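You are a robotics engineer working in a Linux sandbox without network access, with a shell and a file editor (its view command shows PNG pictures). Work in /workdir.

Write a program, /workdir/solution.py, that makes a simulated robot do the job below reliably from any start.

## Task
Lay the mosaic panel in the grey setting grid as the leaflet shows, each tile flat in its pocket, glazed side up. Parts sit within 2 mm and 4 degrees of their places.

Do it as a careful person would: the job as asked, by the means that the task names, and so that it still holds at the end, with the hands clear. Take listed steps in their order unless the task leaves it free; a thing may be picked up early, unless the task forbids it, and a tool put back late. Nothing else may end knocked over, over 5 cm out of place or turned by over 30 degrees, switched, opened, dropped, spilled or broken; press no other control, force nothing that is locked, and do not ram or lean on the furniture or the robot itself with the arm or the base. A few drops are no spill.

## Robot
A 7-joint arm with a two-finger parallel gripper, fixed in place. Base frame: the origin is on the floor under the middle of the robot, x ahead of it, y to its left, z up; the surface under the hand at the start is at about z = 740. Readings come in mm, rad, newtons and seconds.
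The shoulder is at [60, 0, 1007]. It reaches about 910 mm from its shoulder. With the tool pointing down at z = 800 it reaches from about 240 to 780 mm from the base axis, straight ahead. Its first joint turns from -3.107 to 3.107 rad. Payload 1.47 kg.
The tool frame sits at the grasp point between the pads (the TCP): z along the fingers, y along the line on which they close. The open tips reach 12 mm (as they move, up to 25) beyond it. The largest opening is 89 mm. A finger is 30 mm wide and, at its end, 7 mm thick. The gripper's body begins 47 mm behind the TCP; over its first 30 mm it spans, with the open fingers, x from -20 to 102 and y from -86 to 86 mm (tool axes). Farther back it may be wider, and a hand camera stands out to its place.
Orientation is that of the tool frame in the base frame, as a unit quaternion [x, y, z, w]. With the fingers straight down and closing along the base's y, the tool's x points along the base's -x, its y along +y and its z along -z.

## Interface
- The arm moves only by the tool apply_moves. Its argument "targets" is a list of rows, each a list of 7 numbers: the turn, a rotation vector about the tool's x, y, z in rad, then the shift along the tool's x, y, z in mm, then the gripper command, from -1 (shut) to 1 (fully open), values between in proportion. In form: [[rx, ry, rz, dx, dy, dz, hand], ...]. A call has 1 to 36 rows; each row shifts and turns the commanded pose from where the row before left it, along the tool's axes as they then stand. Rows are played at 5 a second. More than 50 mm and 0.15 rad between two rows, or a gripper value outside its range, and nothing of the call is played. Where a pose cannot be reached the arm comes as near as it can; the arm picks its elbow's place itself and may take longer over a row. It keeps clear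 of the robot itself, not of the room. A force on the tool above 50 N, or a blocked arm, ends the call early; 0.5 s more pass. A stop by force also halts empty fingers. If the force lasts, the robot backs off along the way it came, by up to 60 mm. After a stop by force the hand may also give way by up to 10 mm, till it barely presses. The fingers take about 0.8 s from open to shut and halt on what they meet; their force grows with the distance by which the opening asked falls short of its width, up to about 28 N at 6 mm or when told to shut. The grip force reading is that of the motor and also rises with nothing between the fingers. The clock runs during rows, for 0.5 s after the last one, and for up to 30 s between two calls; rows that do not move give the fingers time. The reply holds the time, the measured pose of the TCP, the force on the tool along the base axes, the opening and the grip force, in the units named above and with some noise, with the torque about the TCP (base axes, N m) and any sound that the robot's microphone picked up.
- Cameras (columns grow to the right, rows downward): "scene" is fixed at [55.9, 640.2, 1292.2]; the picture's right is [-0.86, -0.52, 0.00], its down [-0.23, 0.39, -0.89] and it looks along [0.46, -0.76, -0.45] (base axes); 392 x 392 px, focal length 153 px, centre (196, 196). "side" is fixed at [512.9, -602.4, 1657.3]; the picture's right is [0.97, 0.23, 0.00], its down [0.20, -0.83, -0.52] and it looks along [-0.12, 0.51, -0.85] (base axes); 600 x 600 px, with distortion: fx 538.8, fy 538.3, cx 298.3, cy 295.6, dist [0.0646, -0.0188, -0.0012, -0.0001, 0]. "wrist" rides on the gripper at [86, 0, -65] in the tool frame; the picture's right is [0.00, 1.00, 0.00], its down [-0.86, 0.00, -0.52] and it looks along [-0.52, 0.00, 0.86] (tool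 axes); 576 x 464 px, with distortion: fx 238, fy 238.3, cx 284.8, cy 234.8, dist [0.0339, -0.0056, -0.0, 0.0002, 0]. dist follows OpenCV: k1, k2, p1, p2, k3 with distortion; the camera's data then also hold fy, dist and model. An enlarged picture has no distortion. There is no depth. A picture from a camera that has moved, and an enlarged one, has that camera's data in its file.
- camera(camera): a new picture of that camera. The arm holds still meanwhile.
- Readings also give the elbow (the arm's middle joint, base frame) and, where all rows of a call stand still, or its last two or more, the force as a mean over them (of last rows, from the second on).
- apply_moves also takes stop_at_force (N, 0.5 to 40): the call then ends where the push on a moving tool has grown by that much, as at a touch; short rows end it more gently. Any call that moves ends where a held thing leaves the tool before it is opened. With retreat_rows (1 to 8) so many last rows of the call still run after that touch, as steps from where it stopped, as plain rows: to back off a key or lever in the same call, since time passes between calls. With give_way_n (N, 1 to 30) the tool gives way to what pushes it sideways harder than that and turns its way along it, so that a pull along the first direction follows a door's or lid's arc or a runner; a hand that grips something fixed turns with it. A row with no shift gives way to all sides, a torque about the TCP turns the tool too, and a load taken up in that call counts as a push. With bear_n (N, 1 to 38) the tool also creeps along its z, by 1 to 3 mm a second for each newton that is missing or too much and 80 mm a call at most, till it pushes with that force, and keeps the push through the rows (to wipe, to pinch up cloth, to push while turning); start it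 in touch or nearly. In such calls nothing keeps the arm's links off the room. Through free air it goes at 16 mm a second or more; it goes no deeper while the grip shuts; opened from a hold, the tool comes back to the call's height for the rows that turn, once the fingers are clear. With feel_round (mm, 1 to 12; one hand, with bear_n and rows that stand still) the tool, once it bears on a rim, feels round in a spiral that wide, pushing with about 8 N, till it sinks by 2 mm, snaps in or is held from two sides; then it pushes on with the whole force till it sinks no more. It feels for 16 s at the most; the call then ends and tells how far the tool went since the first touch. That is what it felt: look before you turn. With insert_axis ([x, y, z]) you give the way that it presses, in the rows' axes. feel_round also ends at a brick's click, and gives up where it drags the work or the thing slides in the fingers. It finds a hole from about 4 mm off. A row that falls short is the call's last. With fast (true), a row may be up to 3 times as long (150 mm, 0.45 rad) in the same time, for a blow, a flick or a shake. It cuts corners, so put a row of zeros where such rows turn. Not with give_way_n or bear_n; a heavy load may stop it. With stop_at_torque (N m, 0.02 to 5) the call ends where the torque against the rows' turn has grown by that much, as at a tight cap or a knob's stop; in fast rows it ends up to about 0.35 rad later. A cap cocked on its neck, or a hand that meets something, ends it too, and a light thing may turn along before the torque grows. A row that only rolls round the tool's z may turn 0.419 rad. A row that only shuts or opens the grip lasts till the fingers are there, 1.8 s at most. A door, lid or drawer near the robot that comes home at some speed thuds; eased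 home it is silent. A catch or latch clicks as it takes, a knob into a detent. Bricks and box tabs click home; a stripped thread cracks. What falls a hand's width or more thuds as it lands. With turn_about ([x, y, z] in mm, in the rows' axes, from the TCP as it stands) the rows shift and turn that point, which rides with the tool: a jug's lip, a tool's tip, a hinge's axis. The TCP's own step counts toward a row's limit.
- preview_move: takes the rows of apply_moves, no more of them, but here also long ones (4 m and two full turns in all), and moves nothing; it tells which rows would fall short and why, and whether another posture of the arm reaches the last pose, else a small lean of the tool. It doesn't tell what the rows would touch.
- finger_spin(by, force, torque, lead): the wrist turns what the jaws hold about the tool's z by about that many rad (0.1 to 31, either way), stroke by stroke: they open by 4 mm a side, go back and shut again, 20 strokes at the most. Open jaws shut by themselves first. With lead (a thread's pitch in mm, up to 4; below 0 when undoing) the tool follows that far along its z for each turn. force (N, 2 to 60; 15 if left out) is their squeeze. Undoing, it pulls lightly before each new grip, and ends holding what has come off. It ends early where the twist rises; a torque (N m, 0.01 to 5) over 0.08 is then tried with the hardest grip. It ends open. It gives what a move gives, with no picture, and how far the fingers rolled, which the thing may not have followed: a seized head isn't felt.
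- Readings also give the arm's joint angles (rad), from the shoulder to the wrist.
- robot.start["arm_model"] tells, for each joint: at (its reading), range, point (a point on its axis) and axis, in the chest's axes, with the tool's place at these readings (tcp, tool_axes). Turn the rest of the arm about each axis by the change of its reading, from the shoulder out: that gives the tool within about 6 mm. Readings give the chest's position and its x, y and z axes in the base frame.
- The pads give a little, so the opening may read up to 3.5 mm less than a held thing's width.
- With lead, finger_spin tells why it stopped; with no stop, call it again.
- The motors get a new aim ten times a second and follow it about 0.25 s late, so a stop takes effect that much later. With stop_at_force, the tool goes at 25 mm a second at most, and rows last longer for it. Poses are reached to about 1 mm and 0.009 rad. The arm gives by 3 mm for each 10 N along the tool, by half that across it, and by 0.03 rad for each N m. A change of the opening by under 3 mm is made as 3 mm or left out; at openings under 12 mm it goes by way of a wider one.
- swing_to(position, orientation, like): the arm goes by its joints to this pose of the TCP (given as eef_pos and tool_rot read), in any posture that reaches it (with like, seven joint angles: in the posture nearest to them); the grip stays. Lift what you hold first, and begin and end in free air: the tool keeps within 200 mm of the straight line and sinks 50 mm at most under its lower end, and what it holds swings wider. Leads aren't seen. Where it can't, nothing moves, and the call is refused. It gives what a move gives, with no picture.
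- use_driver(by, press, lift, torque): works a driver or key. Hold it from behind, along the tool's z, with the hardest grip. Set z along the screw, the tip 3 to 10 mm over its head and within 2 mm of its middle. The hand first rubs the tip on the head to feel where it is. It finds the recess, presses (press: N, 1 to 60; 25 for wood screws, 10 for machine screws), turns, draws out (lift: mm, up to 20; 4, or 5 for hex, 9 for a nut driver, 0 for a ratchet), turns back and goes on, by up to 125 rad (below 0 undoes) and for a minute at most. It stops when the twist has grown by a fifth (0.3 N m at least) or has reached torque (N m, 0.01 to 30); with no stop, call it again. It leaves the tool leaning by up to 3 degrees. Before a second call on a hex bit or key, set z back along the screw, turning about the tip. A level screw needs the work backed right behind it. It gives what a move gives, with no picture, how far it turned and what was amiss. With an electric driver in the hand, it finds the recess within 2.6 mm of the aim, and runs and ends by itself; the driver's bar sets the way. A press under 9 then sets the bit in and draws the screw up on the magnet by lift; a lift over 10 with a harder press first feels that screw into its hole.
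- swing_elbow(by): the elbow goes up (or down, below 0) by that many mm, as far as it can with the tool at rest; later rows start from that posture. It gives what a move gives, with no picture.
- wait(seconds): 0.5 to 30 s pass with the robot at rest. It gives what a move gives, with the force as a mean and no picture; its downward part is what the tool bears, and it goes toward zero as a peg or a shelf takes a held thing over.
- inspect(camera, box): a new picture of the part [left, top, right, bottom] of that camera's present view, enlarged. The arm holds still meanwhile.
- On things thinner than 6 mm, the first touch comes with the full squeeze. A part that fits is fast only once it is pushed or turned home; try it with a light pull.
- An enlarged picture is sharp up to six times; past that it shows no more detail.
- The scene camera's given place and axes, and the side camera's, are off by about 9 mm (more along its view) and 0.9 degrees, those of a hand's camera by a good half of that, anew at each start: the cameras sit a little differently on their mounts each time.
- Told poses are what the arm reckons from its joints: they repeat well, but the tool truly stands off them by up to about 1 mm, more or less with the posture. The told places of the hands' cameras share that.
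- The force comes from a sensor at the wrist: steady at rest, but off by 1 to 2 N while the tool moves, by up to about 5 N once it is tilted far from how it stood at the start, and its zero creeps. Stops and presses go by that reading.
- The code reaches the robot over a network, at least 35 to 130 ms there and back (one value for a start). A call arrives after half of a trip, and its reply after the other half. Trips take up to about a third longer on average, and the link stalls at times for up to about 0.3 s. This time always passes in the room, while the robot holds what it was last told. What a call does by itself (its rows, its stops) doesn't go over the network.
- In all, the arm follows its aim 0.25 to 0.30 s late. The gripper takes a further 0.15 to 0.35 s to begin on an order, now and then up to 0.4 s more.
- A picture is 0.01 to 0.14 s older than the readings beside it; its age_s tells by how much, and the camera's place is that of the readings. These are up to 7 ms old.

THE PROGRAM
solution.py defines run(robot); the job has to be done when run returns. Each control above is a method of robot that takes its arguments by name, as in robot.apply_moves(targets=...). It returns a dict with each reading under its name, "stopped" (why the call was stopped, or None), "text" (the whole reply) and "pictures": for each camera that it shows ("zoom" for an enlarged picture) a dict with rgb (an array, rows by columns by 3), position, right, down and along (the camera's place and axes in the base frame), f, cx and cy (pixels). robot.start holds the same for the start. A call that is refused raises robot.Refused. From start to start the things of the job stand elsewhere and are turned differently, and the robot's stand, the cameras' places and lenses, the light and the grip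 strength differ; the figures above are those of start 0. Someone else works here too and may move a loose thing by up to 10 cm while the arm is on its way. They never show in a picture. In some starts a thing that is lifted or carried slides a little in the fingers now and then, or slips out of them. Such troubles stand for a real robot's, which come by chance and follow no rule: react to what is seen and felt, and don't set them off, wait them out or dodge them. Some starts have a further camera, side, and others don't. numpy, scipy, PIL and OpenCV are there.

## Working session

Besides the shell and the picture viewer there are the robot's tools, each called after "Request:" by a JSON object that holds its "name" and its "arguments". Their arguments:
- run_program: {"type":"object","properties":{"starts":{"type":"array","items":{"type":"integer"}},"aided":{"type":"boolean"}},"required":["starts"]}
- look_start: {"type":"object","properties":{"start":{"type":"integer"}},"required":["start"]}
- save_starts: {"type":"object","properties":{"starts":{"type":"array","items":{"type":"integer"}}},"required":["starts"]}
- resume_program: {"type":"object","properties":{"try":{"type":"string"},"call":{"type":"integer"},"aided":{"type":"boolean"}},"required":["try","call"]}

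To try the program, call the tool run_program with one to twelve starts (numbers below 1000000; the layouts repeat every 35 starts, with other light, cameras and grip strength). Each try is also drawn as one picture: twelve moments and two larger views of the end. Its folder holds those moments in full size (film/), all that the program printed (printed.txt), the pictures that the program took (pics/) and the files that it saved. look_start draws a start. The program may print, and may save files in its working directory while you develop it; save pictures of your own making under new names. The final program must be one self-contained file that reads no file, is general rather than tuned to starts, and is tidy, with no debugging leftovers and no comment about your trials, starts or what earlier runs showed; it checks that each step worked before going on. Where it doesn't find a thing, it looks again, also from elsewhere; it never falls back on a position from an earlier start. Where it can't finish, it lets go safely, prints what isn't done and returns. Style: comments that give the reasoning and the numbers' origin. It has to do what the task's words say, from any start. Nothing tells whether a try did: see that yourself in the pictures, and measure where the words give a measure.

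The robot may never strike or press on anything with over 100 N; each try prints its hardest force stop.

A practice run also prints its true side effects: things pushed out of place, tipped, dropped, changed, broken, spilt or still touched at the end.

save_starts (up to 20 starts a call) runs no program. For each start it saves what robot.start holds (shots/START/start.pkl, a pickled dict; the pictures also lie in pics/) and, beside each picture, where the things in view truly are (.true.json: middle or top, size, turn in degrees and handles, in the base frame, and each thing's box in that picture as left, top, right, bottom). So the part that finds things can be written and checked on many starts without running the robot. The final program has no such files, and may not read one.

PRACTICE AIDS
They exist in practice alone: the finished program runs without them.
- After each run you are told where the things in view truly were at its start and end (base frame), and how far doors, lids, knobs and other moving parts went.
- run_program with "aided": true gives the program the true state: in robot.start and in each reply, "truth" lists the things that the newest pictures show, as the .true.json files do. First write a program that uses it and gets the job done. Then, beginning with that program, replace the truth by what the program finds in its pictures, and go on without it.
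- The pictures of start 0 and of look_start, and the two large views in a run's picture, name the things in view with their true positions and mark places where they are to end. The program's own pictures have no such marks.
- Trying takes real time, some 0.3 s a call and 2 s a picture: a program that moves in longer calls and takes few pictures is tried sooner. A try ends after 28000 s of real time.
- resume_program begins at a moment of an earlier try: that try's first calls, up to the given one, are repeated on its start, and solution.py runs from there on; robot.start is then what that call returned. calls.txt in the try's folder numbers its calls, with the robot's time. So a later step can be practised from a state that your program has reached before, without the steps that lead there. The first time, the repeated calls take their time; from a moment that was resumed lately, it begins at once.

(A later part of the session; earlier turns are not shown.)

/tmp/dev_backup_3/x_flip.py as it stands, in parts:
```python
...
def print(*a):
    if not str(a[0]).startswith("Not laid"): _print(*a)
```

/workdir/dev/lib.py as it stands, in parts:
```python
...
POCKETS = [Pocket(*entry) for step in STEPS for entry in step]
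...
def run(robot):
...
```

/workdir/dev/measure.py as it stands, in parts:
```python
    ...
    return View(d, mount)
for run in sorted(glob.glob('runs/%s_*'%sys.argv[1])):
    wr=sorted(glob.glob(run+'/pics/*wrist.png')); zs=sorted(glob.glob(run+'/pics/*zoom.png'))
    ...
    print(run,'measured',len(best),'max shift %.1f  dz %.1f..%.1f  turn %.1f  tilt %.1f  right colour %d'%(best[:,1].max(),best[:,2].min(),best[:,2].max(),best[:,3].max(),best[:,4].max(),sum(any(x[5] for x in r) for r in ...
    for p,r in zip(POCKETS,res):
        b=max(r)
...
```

Request:
{"name": "run_program", "arguments": {"starts": [1207,5318,20441,77773,130922,264015,391130,482266,555004,690389,812457,999331], "aided": false}}

```text
start 1207: the program ran to its end; ended at 653 s after 496 calls; force stops 0; side effects: none; picture: runs/025_start1207/film.png
truly, at the start (base frame, mm): green border strip middle [541.0, -84.0, 746.0], turned 97.0 degrees; white half tile middle [540.0, -318.0, 746.0], turned -127.0 degrees; green border strip middle [480.0, 251.0, 746.0], turned -57.0 degrees; yellow half tile middle [702.0, -257.0, 746.0], turned 177.0 degrees; white square tile middle [598.0, 301.0, 746.0], turned 94.0 degrees; grey half tile middle [448.0, -220.0, 746.0], turned 140.0 degrees; blue half tile middle [360.0, 359.0, 746.0], turned -38.0 degrees; grey half tile middle [275.0, 23.0, 746.0], turned 104.0 degrees; blue square tile middle [291.0, -199.0, 746.0], turned 73.0 degrees; yellow square tile middle [374.0, -158.0, 746.0], turned -157.0 degrees; yellow square tile middle [408.0, 432.0, 746.0], turned 94.0 degrees; blue square tile middle [346.0, 272.0, 746.0], turned 3.0 degrees; grey half tile middle [312.0, 478.0, 746.0], turned -143.0 degrees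; blue half tile middle [562.0, 83.0, 746.0], turned 174.0 degrees; grey half tile middle [281.0, 283.0, 746.0], turned -79.0 degrees; white square tile middle [420.0, -307.0, 746.0], turned -132.0 degrees
truly, at the end (base frame, mm): green border strip middle [480.0, 128.0, 758.0], turned 90.0 degrees; white half tile middle [350.0, 50.0, 758.0], turned -90.0 degrees; green border strip middle [480.0, -28.0, 758.0], turned -90.0 degrees; yellow half tile middle [389.0, -67.0, 758.0], turned 180.0 degrees; white square tile middle [442.0, 128.0, 758.0], turned 90.0 degrees; grey half tile middle [376.0, 24.0, 758.0], turned 90.0 degrees; blue half tile middle [376.0, 76.0, 758.0], turned -89.0 degrees; grey half tile middle [454.0, 76.0, 758.0], turned 91.0 degrees; blue square tile middle [441.0, -54.0, 758.0], turned 90.0 degrees; yellow square tile middle [415.0, 76.0, 758.0], turned -90.0 degrees; yellow square tile middle [415.0, 24.0, 758.0], turned 90.0 degrees; blue square tile middle [389.0, 154.0, 758.0], turned 0.0 degrees; grey half tile middle [389.0, 115.0, 758.0], turned -179.0 degrees; blue half tile middle [454.0, 24.0, 758.0], turned 89.0 degrees; grey half tile middle [441.0, -15.0, 758.0], turned 180.0 degrees; white square tile middle [389.0, -28.0, 758.0], turned -90.0 degrees
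Slips from the fingers: 0.  Nudges off a rib: 2.
All 20 tiles lie flat in their pockets.

start 5318: the program ran to its end; ended at 624 s after 466 calls; force stops 0; side effects: none; picture: runs/025_start5318/film.png
truly, at the start (base frame, mm): green border strip middle [658.0, 309.0, 746.0], turned -54.0 degrees; white half tile middle [591.0, 86.0, 746.0], turned 163.0 degrees; green border strip middle [174.0, 454.0, 746.0], turned -141.0 degrees; yellow half tile middle [527.0, 138.0, 746.0], turned 134.0 degrees; white square tile middle [134.0, 671.0, 746.0], turned -46.0 degrees; grey half tile middle [558.0, 387.0, 746.0], turned 145.0 degrees; blue half tile middle [231.0, 416.0, 746.0], turned 155.0 degrees; grey half tile middle [326.0, 173.0, 746.0], turned -152.0 degrees; blue square tile middle [535.0, 23.0, 746.0], turned 99.0 degrees; yellow square tile middle [777.0, 302.0, 746.0], turned 103.0 degrees; yellow square tile middle [162.0, 331.0, 746.0], turned -143.0 degrees; blue square tile middle [271.0, 582.0, 746.0], turned -170.0 degrees; grey half tile middle [76.0, 540.0, 746.0], turned -128.0 degrees; blue half tile middle [89.0, 468.0, 746.0], turned 159.0 degrees; grey half tile middle [261.0, 717.0, 746.0], turned -34.0 degrees; white square tile middle [657.0, 141.0, 746.0], turned 113.0 degrees
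truly, at the end (base frame, mm): green border strip middle [500.0, 320.0, 758.0], turned -45.0 degrees; white half tile middle [445.0, 374.0, 758.0], turned 135.0 degrees; green border strip middle [298.0, 339.0, 758.0], turned 135.0 degrees; yellow half tile middle [335.0, 429.0, 758.0], turned -135.0 degrees; white square tile middle [363.0, 403.0, 758.0], turned -45.0 degrees; grey half tile middle [409.0, 375.0, 758.0], turned 135.0 degrees; blue half tile middle [445.0, 338.0, 758.0], turned 135.0 degrees; grey half tile middle [464.0, 301.0, 758.0], turned -135.0 degrees; blue square tile middle [491.0, 274.0, 758.0], turned 135.0 degrees; yellow square tile middle [418.0, 310.0, 758.0], turned 135.0 degrees; yellow square tile middle [381.0, 347.0, 758.0], turned -135.0 degrees; blue square tile middle [307.0, 384.0, 758.0], turned 134.0 degrees; grey half tile middle [335.0, 357.0, 758.0], turned -135.0 degrees; blue half tile middle [354.0, 320.0, 758.0], turned 135.0 degrees; grey half tile middle [390.0, 283.0, 758.0], turned -45.0 degrees; white square tile middle [437.0, 256.0, 758.0], turned 135.0 degrees
All 20 tiles lie flat in their pockets.

start 20441: the program ran to its end; ended at 723 s after 537 calls; force stops 0; side effects: none; picture: runs/025_start20441/film.png
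truly, at the start (base frame, mm): green border strip middle [854.0, 153.0, 746.0], turned -17.0 degrees; white half tile middle [383.0, 180.0, 746.0], turned -44.0 degrees; green border strip middle [377.0, 523.0, 746.0], turned 157.0 degrees; yellow half tile middle [638.0, 13.0, 746.0], turned -30.0 degrees; white square tile middle [216.0, 446.0, 746.0], turned -116.0 degrees; grey half tile middle [745.0, -97.0, 746.0], turned 63.0 degrees; blue half tile middle [291.0, 360.0, 746.0], turned 79.0 degrees; grey half tile middle [764.0, 76.0, 746.0], turned -123.0 degrees; blue square tile middle [853.0, 20.0, 746.0], turned 136.0 degrees; yellow square tile middle [625.0, -74.0, 746.0], turned -27.0 degrees; yellow square tile middle [511.0, 404.0, 746.0], turned -30.0 degrees; blue square tile middle [423.0, 605.0, 746.0], turned -61.0 degrees; grey half tile middle [196.0, 316.0, 746.0], turned -100.0 degrees; blue half tile middle [291.0, 219.0, 746.0], turned -65.0 degrees; grey half tile middle [276.0, 516.0, 746.0], turned -157.0 degrees; white square tile middle [546.0, -10.0, 746.0], turned -157.0 degrees
truly, at the end (base frame, mm): green border strip middle [480.0, 158.0, 758.0], turned -45.0 degrees; white half tile middle [516.0, 304.0, 758.0], turned -45.0 degrees; green border strip middle [572.0, 249.0, 758.0], turned 135.0 degrees; yellow half tile middle [406.0, 359.0, 758.0], turned 46.0 degrees; white square tile middle [433.0, 332.0, 758.0], turned -135.0 degrees; grey half tile middle [406.0, 286.0, 758.0], turned 45.0 degrees; blue half tile middle [516.0, 267.0, 758.0], turned 135.0 degrees; grey half tile middle [461.0, 212.0, 758.0], turned -46.0 degrees; blue square tile middle [563.0, 203.0, 758.0], turned 135.0 degrees; yellow square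 tile middle [488.0, 240.0, 758.0], turned 44.0 degrees; yellow square tile middle [452.0, 276.0, 758.0], turned -45.0 degrees; blue square tile middle [379.0, 313.0, 758.0], turned -45.0 degrees; grey half tile middle [479.0, 304.0, 758.0], turned -45.0 degrees; blue half tile middle [424.0, 249.0, 758.0], turned -45.0 degrees; grey half tile middle [534.0, 231.0, 758.0], turned -135.0 degrees; white square tile middle [507.0, 185.0, 758.0], turned -135.0 degrees
All 20 tiles lie flat in their pockets.

start 77773: the program ran to its end; ended at 643 s after 476 calls; force stops 0; side effects: none; picture: runs/025_start77773/film.png
truly, at the start (base frame, mm): green border strip middle [275.0, -215.0, 746.0], turned -51.0 degrees; white half tile middle [411.0, -476.0, 746.0], turned -5.0 degrees; green border strip middle [463.0, 248.0, 746.0], turned -78.0 degrees; yellow half tile middle [372.0, -413.0, 746.0], turned 50.0 degrees; white square tile middle [319.0, 261.0, 746.0], turned -5.0 degrees; grey half tile middle [320.0, -340.0, 746.0], turned -93.0 degrees; blue half tile middle [542.0, 58.0, 746.0], turned 83.0 degrees; grey half tile middle [278.0, 3.0, 746.0], turned 133.0 degrees; blue square tile middle [498.0, -290.0, 746.0], turned -77.0 degrees; yellow square tile middle [376.0, -244.0, 746.0], turned -174.0 degrees; yellow square tile middle [447.0, 423.0, 746.0], turned -29.0 degrees; blue square tile middle [539.0, 317.0, 746.0], turned 86.0 degrees; grey half tile middle [283.0, 170.0, 746.0], turned -90.0 degrees; blue half tile middle [279.0, 395.0, 746.0], turned -20.0 degrees; grey half tile middle [376.0, 207.0, 746.0], turned 0.0 degrees; white square tile middle [550.0, -183.0, 746.0], turned -83.0 degrees
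truly, at the end (base frame, mm): green border strip middle [480.0, 78.0, 758.0], turned 90.0 degrees; white half tile middle [350.0, 0.0, 758.0], turned 90.0 degrees; green border strip middle [480.0, -78.0, 758.0], turned -90.0 degrees; yellow half tile middle [389.0, -117.0, 758.0], turned 179.0 degrees; white square tile middle [441.0, 77.0, 758.0], turned 0.0 degrees; grey half tile middle [376.0, -26.0, 758.0], turned -90.0 degrees; blue half tile middle [454.0, -26.0, 758.0], turned 90.0 degrees; grey half tile middle [441.0, -65.0, 758.0], turned 180.0 degrees; blue square tile middle [441.0, -104.0, 758.0], turned -90.0 degrees; yellow square tile middle [415.0, 26.0, 758.0], turned -90.0 degrees; yellow square tile middle [415.0, -26.0, 758.0], turned -90.0 degrees; blue square tile middle [389.0, 104.0, 758.0], turned 0.0 degrees; grey half tile middle [389.0, 65.0, 758.0], turned 179.0 degrees; blue half tile middle [376.0, 26.0, 758.0], turned -89.0 degrees; grey half tile middle [454.0, 26.0, 758.0], turned -90.0 degrees; white square tile middle [389.0, -78.0, 758.0], turned -90.0 degrees
Slips from the fingers: 0.  Nudges off a rib: 1.
All 20 tiles lie flat in their pockets.

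start 130922: the program ran to its end; ended at 658 s after 496 calls; force stops 0; side effects: none; picture: runs/025_start130922/film.png
truly, at the start (base frame, mm): green border strip middle [561.0, 353.0, 746.0], turned 108.0 degrees; white half tile middle [639.0, 125.0, 746.0], turned -177.0 degrees; green border strip middle [404.0, 541.0, 746.0], turned -63.0 degrees; yellow half tile middle [663.0, 277.0, 746.0], turned 136.0 degrees; white square tile middle [129.0, 679.0, 746.0], turned -90.0 degrees; grey half tile middle [798.0, 189.0, 746.0], turned 119.0 degrees; blue half tile middle [326.0, 206.0, 746.0], turned -22.0 degrees; grey half tile middle [399.0, 141.0, 746.0], turned 122.0 degrees; blue square tile middle [447.0, 64.0, 746.0], turned 55.0 degrees; yellow square tile middle [525.0, 27.0, 746.0], turned 149.0 degrees; yellow square tile middle [314.0, 771.0, 746.0], turned 89.0 degrees; blue square tile middle [180.0, 354.0, 746.0], turned -84.0 degrees; grey half tile middle [212.0, 427.0, 746.0], turned -46.0 degrees; blue half tile middle [172.0, 482.0, 746.0], turned 4.0 degrees; grey half tile middle [243.0, 714.0, 746.0], turned 7.0 degrees; white square tile middle [760.0, 36.0, 746.0], turned -108.0 degrees
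truly, at the end (base frame, mm): green border strip middle [501.0, 320.0, 758.0], turned 135.0 degrees; white half tile middle [354.0, 283.0, 758.0], turned 135.0 degrees; green border strip middle [298.0, 338.0, 758.0], turned -45.0 degrees; yellow half tile middle [464.0, 228.0, 758.0], turned -135.0 degrees; white square tile middle [363.0, 402.0, 758.0], turned -135.0 degrees; grey half tile middle [390.0, 282.0, 758.0], turned 135.0 degrees; blue half tile middle [446.0, 339.0, 758.0], turned -45.0 degrees; grey half tile middle [464.0, 302.0, 758.0], turned -135.0 degrees; blue square tile middle [492.0, 274.0, 758.0], turned 45.0 degrees; yellow square tile middle [381.0, 347.0, 758.0], turned -135.0 degrees; yellow square tile middle [418.0, 311.0, 758.0], turned 45.0 degrees; blue square tile middle [308.0, 385.0, 758.0], turned -135.0 degrees; grey half tile middle [408.0, 375.0, 758.0], turned -45.0 degrees; blue half tile middle [354.0, 320.0, 758.0], turned -45.0 degrees; grey half tile middle [335.0, 357.0, 758.0], turned 46.0 degrees; white square tile middle [436.0, 256.0, 758.0], turned -45.0 degrees
Slips from the fingers: 0.  Nudges off a rib: 1.
All 20 tiles lie flat in their pockets.

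start 264015: the program ran to its end; ended at 711 s after 523 calls; force stops 0; side effects: none; picture: runs/025_start264015/film.png
truly, at the start (base frame, mm): green border strip middle [605.0, -332.0, 746.0], turned -105.0 degrees; white half tile middle [441.0, -238.0, 746.0], turned -25.0 degrees; green border strip middle [703.0, 407.0, 746.0], turned -64.0 degrees; yellow half tile middle [397.0, -420.0, 746.0], turned 137.0 degrees; white square tile middle [389.0, 415.0, 746.0], turned -134.0 degrees; grey half tile middle [609.0, -234.0, 746.0], turned -115.0 degrees; blue half tile middle [366.0, 302.0, 746.0], turned 106.0 degrees; grey half tile middle [736.0, -369.0, 746.0], turned -149.0 degrees; blue square tile middle [372.0, -138.0, 746.0], turned -27.0 degrees; yellow square tile middle [451.0, -315.0, 746.0], turned 165.0 degrees; yellow square tile middle [645.0, -99.0, 746.0], turned -35.0 degrees; blue square tile middle [660.0, 81.0, 746.0], turned 96.0 degrees; grey half tile middle [345.0, 145.0, 746.0], turned -48.0 degrees; blue half tile middle [665.0, 15.0, 746.0], turned -154.0 degrees; grey half tile middle [779.0, 274.0, 746.0], turned -20.0 degrees; white square tile middle [393.0, -508.0, 746.0], turned -151.0 degrees
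truly, at the end (base frame, mm): green border strip middle [580.0, -128.0, 758.0], turned -90.0 degrees; white half tile middle [450.0, -50.0, 758.0], turned -90.0 degrees; green border strip middle [450.0, -128.0, 758.0], turned -90.0 degrees; yellow half tile middle [541.0, 67.0, 758.0], turned 180.0 degrees; white square tile middle [541.0, 28.0, 758.0], turned 180.0 degrees; grey half tile middle [541.0, -115.0, 758.0], turned 180.0 degrees; blue half tile middle [476.0, -24.0, 758.0], turned 90.0 degrees; grey half tile middle [475.0, -76.0, 758.0], turned -90.0 degrees; blue square tile middle [541.0, -154.0, 758.0], turned 0.0 degrees; yellow square tile middle [515.0, -76.0, 758.0], turned 180.0 degrees; yellow square tile middle [515.0, -24.0, 758.0], turned 0.0 degrees; blue square tile middle [489.0, 54.0, 758.0], turned 90.0 degrees; grey half tile middle [554.0, -24.0, 758.0], turned -90.0 degrees; blue half tile middle [554.0, -76.0, 758.0], turned -89.0 degrees; grey half tile middle [489.0, 14.0, 758.0], turned 0.0 degrees; white square tile middle [489.0, -128.0, 758.0], turned -90.0 degrees
All 20 tiles lie flat in their pockets.

start 391130: the program ran to its end; ended at 668 s after 506 calls; force stops 0; side effects: none; picture: runs/025_start391130/film.png
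truly, at the start (base frame, mm): green border strip middle [337.0, -132.0, 746.0], turned -118.0 degrees; white half tile middle [387.0, -369.0, 746.0], turned 19.0 degrees; green border strip middle [460.0, 262.0, 746.0], turned -18.0 degrees; yellow half tile middle [593.0, -47.0, 746.0], turned 173.0 degrees; white square tile middle [519.0, 149.0, 746.0], turned -173.0 degrees; grey half tile middle [600.0, -112.0, 746.0], turned -144.0 degrees; blue half tile middle [658.0, 213.0, 746.0], turned 150.0 degrees; grey half tile middle [516.0, -428.0, 746.0], turned 26.0 degrees; blue square tile middle [719.0, -363.0, 746.0], turned -67.0 degrees; yellow square tile middle [520.0, -244.0, 746.0], turned -111.0 degrees; yellow square tile middle [329.0, 11.0, 746.0], turned 140.0 degrees; blue square tile middle [334.0, 151.0, 746.0], turned -174.0 degrees; grey half tile middle [512.0, 429.0, 746.0], turned 139.0 degrees; blue half tile middle [427.0, 133.0, 746.0], turned -31.0 degrees; grey half tile middle [359.0, 318.0, 746.0], turned -70.0 degrees; white square tile middle [420.0, -279.0, 746.0], turned -116.0 degrees
truly, at the end (base frame, mm): green border strip middle [530.0, 28.0, 758.0], turned -90.0 degrees; white half tile middle [530.0, -50.0, 758.0], turned 90.0 degrees; green border strip middle [530.0, -128.0, 758.0], turned -90.0 degrees; yellow half tile middle [491.0, 67.0, 758.0], turned 180.0 degrees; white square tile middle [491.0, 28.0, 758.0], turned -180.0 degrees; grey half tile middle [504.0, -24.0, 758.0], turned -91.0 degrees; blue half tile middle [426.0, -24.0, 758.0], turned 90.0 degrees; grey half tile middle [491.0, -115.0, 758.0], turned 0.0 degrees; blue square tile middle [439.0, 54.0, 758.0], turned 0.0 degrees; yellow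 square tile middle [465.0, -24.0, 758.0], turned -90.0 degrees; yellow square tile middle [465.0, -76.0, 758.0], turned 90.0 degrees; blue square tile middle [491.0, -154.0, 758.0], turned -180.0 degrees; grey half tile middle [426.0, -76.0, 758.0], turned 90.0 degrees; blue half tile middle [504.0, -76.0, 758.0], turned -90.0 degrees; grey half tile middle [439.0, 15.0, 758.0], turned 179.0 degrees; white square tile middle [439.0, -128.0, 758.0], turned -90.0 degrees
All 20 tiles lie flat in their pockets.

start 482266: the program ran to its end; ended at 704 s after 527 calls; force stops 0; side effects: none; picture: runs/025_start482266/film.png
truly, at the start (base frame, mm): green border strip middle [854.0, 153.0, 746.0], turned -17.0 degrees; white half tile middle [383.0, 180.0, 746.0], turned -44.0 degrees; green border strip middle [377.0, 523.0, 746.0], turned 157.0 degrees; yellow half tile middle [638.0, 13.0, 746.0], turned -30.0 degrees; white square tile middle [216.0, 446.0, 746.0], turned -116.0 degrees; grey half tile middle [745.0, -97.0, 746.0], turned 63.0 degrees; blue half tile middle [291.0, 360.0, 746.0], turned 79.0 degrees; grey half tile middle [764.0, 76.0, 746.0], turned -123.0 degrees; blue square tile middle [853.0, 20.0, 746.0], turned 136.0 degrees; yellow square tile middle [625.0, -74.0, 746.0], turned -27.0 degrees; yellow square tile middle [511.0, 404.0, 746.0], turned -30.0 degrees; blue square tile middle [423.0, 605.0, 746.0], turned -61.0 degrees; grey half tile middle [196.0, 316.0, 746.0], turned -100.0 degrees; blue half tile middle [291.0, 219.0, 746.0], turned -65.0 degrees; grey half tile middle [276.0, 516.0, 746.0], turned -157.0 degrees; white square tile middle [546.0, -10.0, 746.0], turned -157.0 degrees
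truly, at the end (base frame, mm): green border strip middle [479.0, 157.0, 758.0], turned -45.0 degrees; white half tile middle [516.0, 304.0, 758.0], turned -45.0 degrees; green border strip middle [572.0, 249.0, 758.0], turned 135.0 degrees; yellow half tile middle [405.0, 360.0, 758.0], turned 45.0 degrees; white square tile middle [434.0, 332.0, 758.0], turned -135.0 degrees; grey half tile middle [534.0, 231.0, 758.0], turned 45.0 degrees; blue half tile middle [516.0, 268.0, 758.0], turned 136.0 degrees; grey half tile middle [461.0, 213.0, 758.0], turned -45.0 degrees; blue square tile middle [562.0, 204.0, 758.0], turned 135.0 degrees; yellow square tile middle [488.0, 240.0, 758.0], turned 45.0 degrees; yellow square tile middle [452.0, 277.0, 758.0], turned -45.0 degrees; blue square tile middle [378.0, 313.0, 758.0], turned -45.0 degrees; grey half tile middle [406.0, 286.0, 758.0], turned -136.0 degrees; blue half tile middle [424.0, 249.0, 758.0], turned -45.0 degrees; grey half tile middle [479.0, 305.0, 758.0], turned 135.0 degrees; white square tile middle [506.0, 185.0, 758.0], turned -135.0 degrees
All 20 tiles lie flat in their pockets.

start 555004: the program ran to its end; ended at 766 s after 554 calls; force stops 0; side effects: none; picture: runs/025_start555004/film.png
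truly, at the start (base frame, mm): green border strip middle [648.0, 333.0, 746.0], turned -23.0 degrees; white half tile middle [632.0, 121.0, 746.0], turned 156.0 degrees; green border strip middle [355.0, 664.0, 746.0], turned -31.0 degrees; yellow half tile middle [582.0, 427.0, 746.0], turned -16.0 degrees; white square tile middle [136.0, 556.0, 746.0], turned 21.0 degrees; grey half tile middle [552.0, 235.0, 746.0], turned -130.0 degrees; blue half tile middle [300.0, 604.0, 746.0], turned 137.0 degrees; grey half tile middle [325.0, 270.0, 746.0], turned -57.0 degrees; blue square tile middle [751.0, 44.0, 746.0], turned -113.0 degrees; yellow square tile middle [563.0, 35.0, 746.0], turned 65.0 degrees; yellow square tile middle [28.0, 685.0, 746.0], turned 109.0 degrees; blue square tile middle [461.0, 529.0, 746.0], turned -153.0 degrees; grey half tile middle [241.0, 487.0, 746.0], turned 54.0 degrees; blue half tile middle [234.0, 363.0, 746.0], turned 96.0 degrees; grey half tile middle [72.0, 482.0, 746.0], turned -124.0 degrees; white square tile middle [438.0, 160.0, 746.0], turned 139.0 degrees
truly, at the end (base frame, mm): green border strip middle [501.0, 390.0, 758.0], turned -45.0 degrees; white half tile middle [445.0, 446.0, 758.0], turned 136.0 degrees; green border strip middle [298.0, 409.0, 758.0], turned -45.0 degrees; yellow half tile middle [335.0, 501.0, 758.0], turned 46.0 degrees; white square tile middle [363.0, 473.0, 758.0], turned -45.0 degrees; grey half tile middle [390.0, 353.0, 758.0], turned -45.0 degrees; blue half tile middle [445.0, 409.0, 758.0], turned 135.0 degrees; grey half tile middle [464.0, 372.0, 758.0], turned -135.0 degrees; blue square tile middle [308.0, 455.0, 758.0], turned -45.0 degrees; yellow square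 tile middle [381.0, 418.0, 758.0], turned 135.0 degrees; yellow square tile middle [418.0, 381.0, 758.0], turned 45.0 degrees; blue square tile middle [492.0, 344.0, 758.0], turned -135.0 degrees; grey half tile middle [409.0, 446.0, 758.0], turned -45.0 degrees; blue half tile middle [354.0, 391.0, 758.0], turned 135.0 degrees; grey half tile middle [335.0, 427.0, 758.0], turned -135.0 degrees; white square tile middle [437.0, 326.0, 758.0], turned 135.0 degrees
Slips from the fingers: 0.  Nudges off a rib: 1.
All 20 tiles lie flat in their pockets.

start 690389: the program ran to its end; ended at 670 s after 504 calls; force stops 0; side effects: none; picture: runs/025_start690389/film.png
truly, at the start (base frame, mm): green border strip middle [392.0, -486.0, 746.0], turned 74.0 degrees; white half tile middle [754.0, -397.0, 746.0], turned -111.0 degrees; green border strip middle [466.0, 91.0, 746.0], turned -147.0 degrees; yellow half tile middle [344.0, -192.0, 746.0], turned 172.0 degrees; white square tile middle [679.0, 365.0, 746.0], turned -28.0 degrees; grey half tile middle [530.0, -573.0, 746.0], turned 110.0 degrees; blue half tile middle [321.0, 18.0, 746.0], turned 42.0 degrees; grey half tile middle [479.0, -379.0, 746.0], turned -169.0 degrees; blue square tile middle [480.0, -285.0, 746.0], turned 9.0 degrees; yellow square tile middle [522.0, -452.0, 746.0], turned 168.0 degrees; yellow square tile middle [408.0, 282.0, 746.0], turned 15.0 degrees; blue square tile middle [613.0, 114.0, 746.0], turned -145.0 degrees; grey half tile middle [333.0, 80.0, 746.0], turned -22.0 degrees; blue half tile middle [625.0, -45.0, 746.0], turned 100.0 degrees; grey half tile middle [414.0, 169.0, 746.0], turned -15.0 degrees; white square tile middle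 [317.0, -452.0, 746.0], turned -139.0 degrees
truly, at the end (base frame, mm): green border strip middle [530.0, -22.0, 758.0], turned 90.0 degrees; white half tile middle [400.0, -100.0, 758.0], turned -90.0 degrees; green border strip middle [530.0, -178.0, 758.0], turned 90.0 degrees; yellow half tile middle [491.0, 17.0, 758.0], turned 180.0 degrees; white square tile middle [439.0, -178.0, 758.0], turned -90.0 degrees; grey half tile middle [426.0, -126.0, 758.0], turned 90.0 degrees; blue half tile middle [426.0, -74.0, 758.0], turned 91.0 degrees; grey half tile middle [491.0, -165.0, 758.0], turned 179.0 degrees; blue square tile middle [491.0, -204.0, 758.0], turned 0.0 degrees; yellow square tile middle [465.0, -74.0, 758.0], turned -180.0 degrees; yellow square tile middle [465.0, -126.0, 758.0], turned 0.0 degrees; blue square tile middle [439.0, 4.0, 758.0], turned 180.0 degrees; grey half tile middle [504.0, -74.0, 758.0], turned -90.0 degrees; blue half tile middle [504.0, -126.0, 758.0], turned 89.0 degrees; grey half tile middle [439.0, -35.0, 758.0], turned -1.0 degrees; white square tile middle [491.0, -22.0, 758.0], turned -90.0 degrees
All 20 tiles lie flat in their pockets.

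start 812457: the program ran to its end; ended at 738 s after 518 calls; force stops 0; side effects: none; picture: runs/025_start812457/film.png
truly, at the start (base frame, mm): green border strip middle [486.0, 420.0, 746.0], turned -62.0 degrees; white half tile middle [633.0, 216.0, 746.0], turned 110.0 degrees; green border strip middle [190.0, 809.0, 746.0], turned -163.0 degrees; yellow half tile middle [535.0, 48.0, 746.0], turned -16.0 degrees; white square tile middle [187.0, 496.0, 746.0], turned 168.0 degrees; grey half tile middle [376.0, 148.0, 746.0], turned -135.0 degrees; blue half tile middle [238.0, 604.0, 746.0], turned -43.0 degrees; grey half tile middle [536.0, 194.0, 746.0], turned -107.0 degrees; blue square tile middle [812.0, 281.0, 746.0], turned -21.0 degrees; yellow square tile middle [570.0, 121.0, 746.0], turned -40.0 degrees; yellow square tile middle [305.0, 753.0, 746.0], turned 107.0 degrees; blue square tile middle [394.0, 541.0, 746.0], turned -115.0 degrees; grey half tile middle [79.0, 485.0, 746.0], turned 156.0 degrees; blue half tile middle [334.0, 492.0, 746.0], turned 52.0 degrees; grey half tile middle [118.0, 409.0, 746.0], turned 142.0 degrees; white square tile middle [448.0, 117.0, 746.0], turned -148.0 degrees
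truly, at the end (base frame, mm): green border strip middle [390.0, 430.0, 758.0], turned -45.0 degrees; white half tile middle [353.0, 283.0, 758.0], turned 135.0 degrees; green border strip middle [409.0, 228.0, 758.0], turned 135.0 degrees; yellow half tile middle [464.0, 228.0, 758.0], turned 45.0 degrees; white square tile middle [363.0, 403.0, 758.0], turned 135.0 degrees; grey half tile middle [335.0, 357.0, 758.0], turned -135.0 degrees; blue half tile middle [354.0, 320.0, 758.0], turned -45.0 degrees; grey half tile middle [464.0, 302.0, 758.0], turned -135.0 degrees; blue square tile middle [307.0, 384.0, 758.0], turned 45.0 degrees; yellow square tile middle [381.0, 348.0, 758.0], turned -45.0 degrees; yellow square tile middle [418.0, 311.0, 758.0], turned 45.0 degrees; blue square tile middle [491.0, 273.0, 758.0], turned -135.0 degrees; grey half tile middle [390.0, 283.0, 758.0], turned 136.0 degrees; blue half tile middle [445.0, 338.0, 758.0], turned -45.0 degrees; grey half tile middle [408.0, 375.0, 758.0], turned 135.0 degrees; white square tile middle [436.0, 256.0, 758.0], turned -135.0 degrees
All 20 tiles lie flat in their pockets.

start 999331: the program ran to its end; ended at 701 s after 483 calls; force stops 0; side effects: none; picture: runs/025_start999331/film.png
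truly, at the start (base frame, mm): green border strip middle [507.0, -542.0, 746.0], turned 156.0 degrees; white half tile middle [510.0, -403.0, 746.0], turned 169.0 degrees; green border strip middle [589.0, -37.0, 746.0], turned 65.0 degrees; yellow half tile middle [325.0, -365.0, 746.0], turned -72.0 degrees; white square tile middle [426.0, 298.0, 746.0], turned 165.0 degrees; grey half tile middle [322.0, -283.0, 746.0], turned -4.0 degrees; blue half tile middle [286.0, 26.0, 746.0], turned 121.0 degrees; grey half tile middle [730.0, -320.0, 746.0], turned -53.0 degrees; blue square tile middle [654.0, -476.0, 746.0], turned -25.0 degrees; yellow square tile middle [353.0, -446.0, 746.0], turned 79.0 degrees; yellow square tile middle [435.0, 124.0, 746.0], turned -85.0 degrees; blue square tile middle [297.0, 275.0, 746.0], turned -6.0 degrees; grey half tile middle [248.0, -68.0, 746.0], turned -134.0 degrees; blue half tile middle [258.0, -210.0, 746.0], turned -152.0 degrees; grey half tile middle [262.0, 206.0, 746.0], turned -158.0 degrees; white square tile middle [551.0, -191.0, 746.0], turned -168.0 degrees
truly, at the end (base frame, mm): green border strip middle [350.0, -22.0, 758.0], turned -90.0 degrees; white half tile middle [350.0, -100.0, 758.0], turned -91.0 degrees; green border strip middle [480.0, -178.0, 758.0], turned 90.0 degrees; yellow half tile middle [389.0, -217.0, 758.0], turned 0.0 degrees; white square tile middle [389.0, -178.0, 758.0], turned 90.0 degrees; grey half tile middle [441.0, -165.0, 758.0], turned 0.0 degrees; blue half tile middle [454.0, -126.0, 758.0], turned 89.0 degrees; grey half tile middle [376.0, -126.0, 758.0], turned -90.0 degrees; blue square tile middle [389.0, 4.0, 758.0], turned 0.0 degrees; yellow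 square tile middle [415.0, -74.0, 758.0], turned 90.0 degrees; yellow square tile middle [415.0, -126.0, 758.0], turned -90.0 degrees; blue square tile middle [441.0, -204.0, 758.0], turned -90.0 degrees; grey half tile middle [454.0, -74.0, 758.0], turned -89.0 degrees; blue half tile middle [376.0, -74.0, 758.0], turned -90.0 degrees; grey half tile middle [389.0, -35.0, 758.0], turned -179.0 degrees; white square tile middle [441.0, -22.0, 758.0], turned -180.0 degrees
All 20 tiles lie flat in their pockets.
```

```bash
cd /workdir; python3 dev/measure.py 025 | grep "runs/"; md5sum solution.py runs/024_start164/solution.py runs/025_start1207/solution.py; grep -n "^import\|^from\|print(" solution.py; python3 - <<'E'
from PIL import Image, ImageDraw
import glob
W=Image.new('RGB',(4*420,3*400))
for k,d in enumerate(sorted(glob.glob('runs/025_*'),key=lambda s:int(s.split('start')[1]))):
    im=Image.open(d+'/film.png').convert('RGB'); w,h=im.size
    im=im.crop((750,600,1170,1000)); ImageDraw.Draw(im).text((4,4),d.split('start')[1],fill=(255,0,0))
    W.paste(im,(420*(k%4),400*(k//4)))
W.save('dev/end025.png')
E
```

```text
runs/025_start1207 measured 20 max shift 1.2  dz 0.0..1.9  turn 1.2  tilt 3.3  right colour 20
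runs/025_start130922 measured 20 max shift 1.4  dz 0.2..2.1  turn 0.8  tilt 2.8  right colour 20
runs/025_start20441 measured 20 max shift 2.9  dz -0.1..2.2  turn 0.8  tilt 2.8  right colour 20
runs/025_start264015 measured 20 max shift 1.4  dz -0.3..1.5  turn 0.8  tilt 2.6  right colour 20
runs/025_start391130 measured 20 max shift 2.1  dz -0.1..2.7  turn 1.3  tilt 4.4  right colour 20
runs/025_start482266 measured 20 max shift 0.9  dz -0.3..1.3  turn 0.6  tilt 2.0  right colour 20
runs/025_start5318 measured 20 max shift 1.0  dz -0.3..2.7  turn 0.8  tilt 2.2  right colour 20
runs/025_start555004 measured 20 max shift 1.8  dz -0.1..3.3  turn 1.5  tilt 4.2  right colour 20
runs/025_start690389 measured 20 max shift 1.2  dz -0.0..1.7  turn 0.9  tilt 2.9  right colour 20
runs/025_start77773 measured 20 max shift 1.3  dz -0.1..1.2  turn 1.1  tilt 2.2  right colour 20
runs/025_start812457 measured 20 max shift 1.5  dz 0.2..2.1  turn 0.8  tilt 3.9  right colour 20
runs/025_start999331 measured 20 max shift 1.4  dz -0.0..2.6  turn 0.9  tilt 3.2  right colour 20
a89c94de0f4157bedca543c85f9ca984  solution.py
a89c94de0f4157bedca543c85f9ca984  runs/024_start164/solution.py
a89c94de0f4157bedca543c85f9ca984  runs/025_start1207/solution.py
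16:import itertools
17:import math
18:from collections import Counter, namedtuple
20:import cv2
21:import numpy as np
22:from scipy.ndimage import gaussian_filter1d, maximum_filter, maximum_filter1d
23:from scipy.optimize import least_squares
24:from scipy.spatial.transform import Rotation
1571:                print("Doubtful: %s looks %s." % (pocket, colours.pop()))
1626:            print("Stopped:", trouble)
1628:        print("Slips from the fingers: %d.  Nudges off a rib: %d." % (job.slips, job.nudges))
1630:    print("Not laid: " + "; ".join(missing) if missing else "All %d tiles lie flat in their pockets." % len(POCKETS))
```

View /workdir/dev/end025.png

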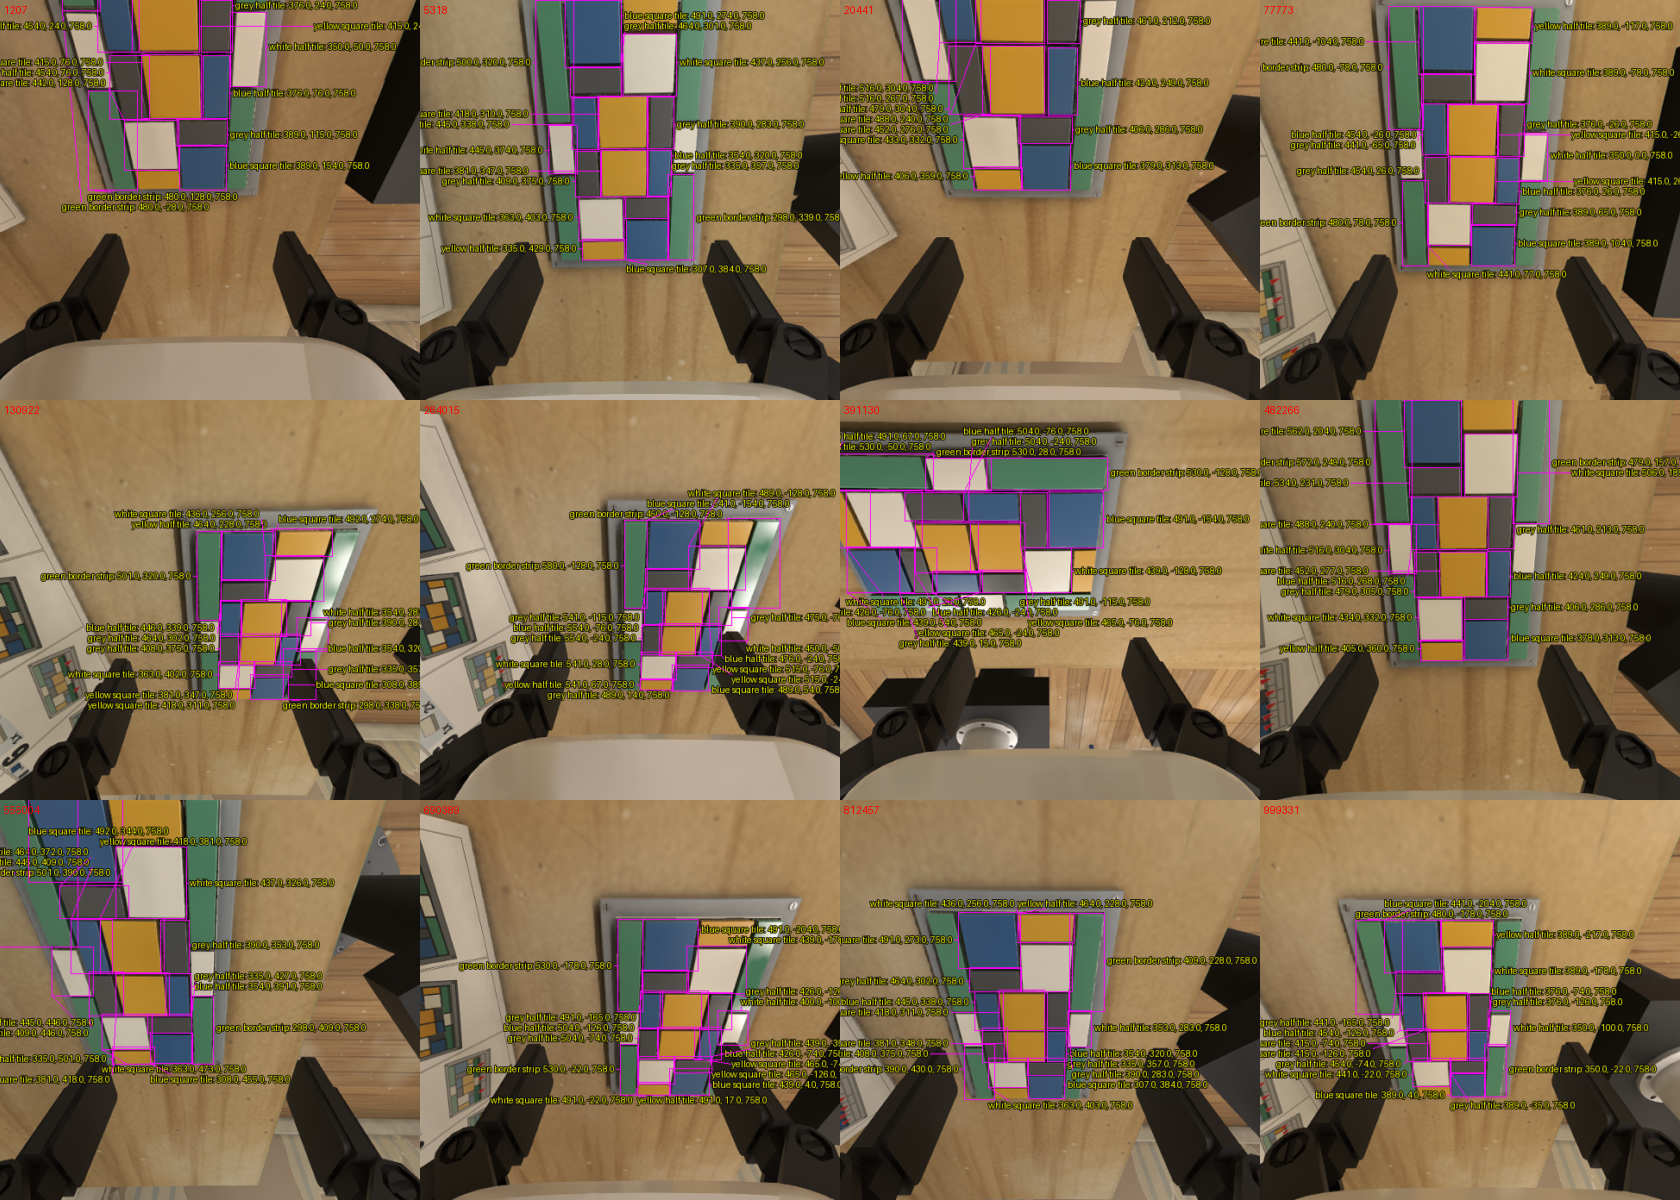

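```bash
cd /workdir; python3 - <<'E'
src=open('dev/measure.py').read().split("    for p,r in zip(POCKETS,res):")[0]
src=src.replace("sorted(glob.glob('runs/%s_*'%sys.argv[1]))","['runs/025_start20441','runs/025_start391130']")
src+='''    for p,t,r in zip(POCKETS,T,res):
        if max(e[1] for e in r)>1.6: print('    ',p,'pocket at',t.p.round(1),'(share, shift, dz):',[tuple(round(float(x),2) for x in e[:3]) for e in r])
    W=Image.new('RGB',(1600,700))
    for j,f in enumerate(zs[-2:]):
        im=Image.open(f).convert('RGB'); W.paste(im.resize((800,640),Image.LANCZOS),(800*j,0))
    W.save('dev/chk_%s.png'%run.split('start')[1])
'''
exec(src)
E
```

```text
runs/025_start20441 measured 20 max shift 2.9  dz -0.1..2.2  turn 0.8  tilt 2.8  right colour 20
     the white 49 x 23 tile at column 5, row 1 pocket at [516.8 304.3 758. ] (share, shift, dz): [(1.0, 0.57, 0.74), (1.0, 1.95, 0.53)]
     the white 49 x 49 tile at column 2, row 2 pocket at [434.1 331.9 758. ] (share, shift, dz): [(1.0, 0.81, 1.43), (1.0, 1.63, 1.59)]
     the grey 49 x 23 tile at column 4, row 2 pocket at [480.  304.3 758. ] (share, shift, dz): [(0.99, 0.29, 0.81), (0.98, 2.0, 0.42)]
     the blue 49 x 23 tile at column 6, row 2 pocket at [516.8 267.5 758. ] (share, shift, dz): [(0.96, 0.42, 0.31), (0.9, 1.85, 0.3)]
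     the grey 49 x 23 tile at column 8, row 2 pocket at [535.2 230.8 758. ] (share, shift, dz): [(1.0, 0.79, 0.39), (1.0, 2.31, 0.41)]
     the yellow 49 x 49 tile at column 6, row 3 pocket at [489.2 240.  758. ] (share, shift, dz): [(1.0, 0.66, 0.4), (1.0, 2.06, -0.02)]
     the grey 49 x 23 tile at column 3, row 4 pocket at [406.5 286.  758. ] (share, shift, dz): [(1.0, 1.44, 0.65), (1.0, 2.36, 0.56)]
     the blue 49 x 23 tile at column 4, row 5 pocket at [424.9 249.2 758. ] (share, shift, dz): [(1.0, 0.33, 0.9), (0.88, 2.11, 0.19)]
     the grey 49 x 23 tile at column 6, row 5 pocket at [461.6 212.4 758. ] (share, shift, dz): [(1.0, 0.32, -0.62), (1.0, 1.96, 0.03)]
     the white 49 x 49 tile at column 8, row 4 pocket at [507.6 184.8 758. ] (share, shift, dz): [(1.0, 1.05, 1.25), (1.0, 2.87, 1.57)]
     the green 101 x 23 tile at column 1, row 6 pocket at [369.7 267.6 758. ] (share, shift, dz): [(1.0, 1.71, 0.31)]
     the white 49 x 23 tile at column 5, row 6 pocket at [424.9 212.4 758. ] (share, shift, dz): [(1.0, 0.66, 0.68), (1.0, 2.33, 0.28)]
runs/025_start391130 measured 20 max shift 2.1  dz -0.1..2.7  turn 1.3  tilt 4.4  right colour 20
     the white 49 x 23 tile at column 5, row 1 pocket at [529.7 -50.8 758. ] (share, shift, dz): [(1.0, 1.8, 1.13), (1.0, 0.13, 1.2)]
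     the white 49 x 49 tile at column 2, row 2 pocket at [490.8  27.2 758. ] (share, shift, dz): [(1.0, 2.11, 1.77), (1.0, 0.42, 2.35)]
     the grey 49 x 23 tile at column 4, row 2 pocket at [503.7 -24.8 758. ] (share, shift, dz): [(0.83, 1.54, 0.69), (0.75, 2.91, 0.98)]
     the grey 49 x 23 tile at column 8, row 2 pocket at [ 490.6 -115.8  758. ] (share, shift, dz): [(0.88, 1.68, 0.54), (1.0, 0.25, 0.81)]
     the yellow 49 x 49 tile at column 4, row 3 pocket at [464.7 -24.7 758. ] (share, shift, dz): [(1.0, 1.69, 1.56), (1.0, 0.41, 2.61)]
```

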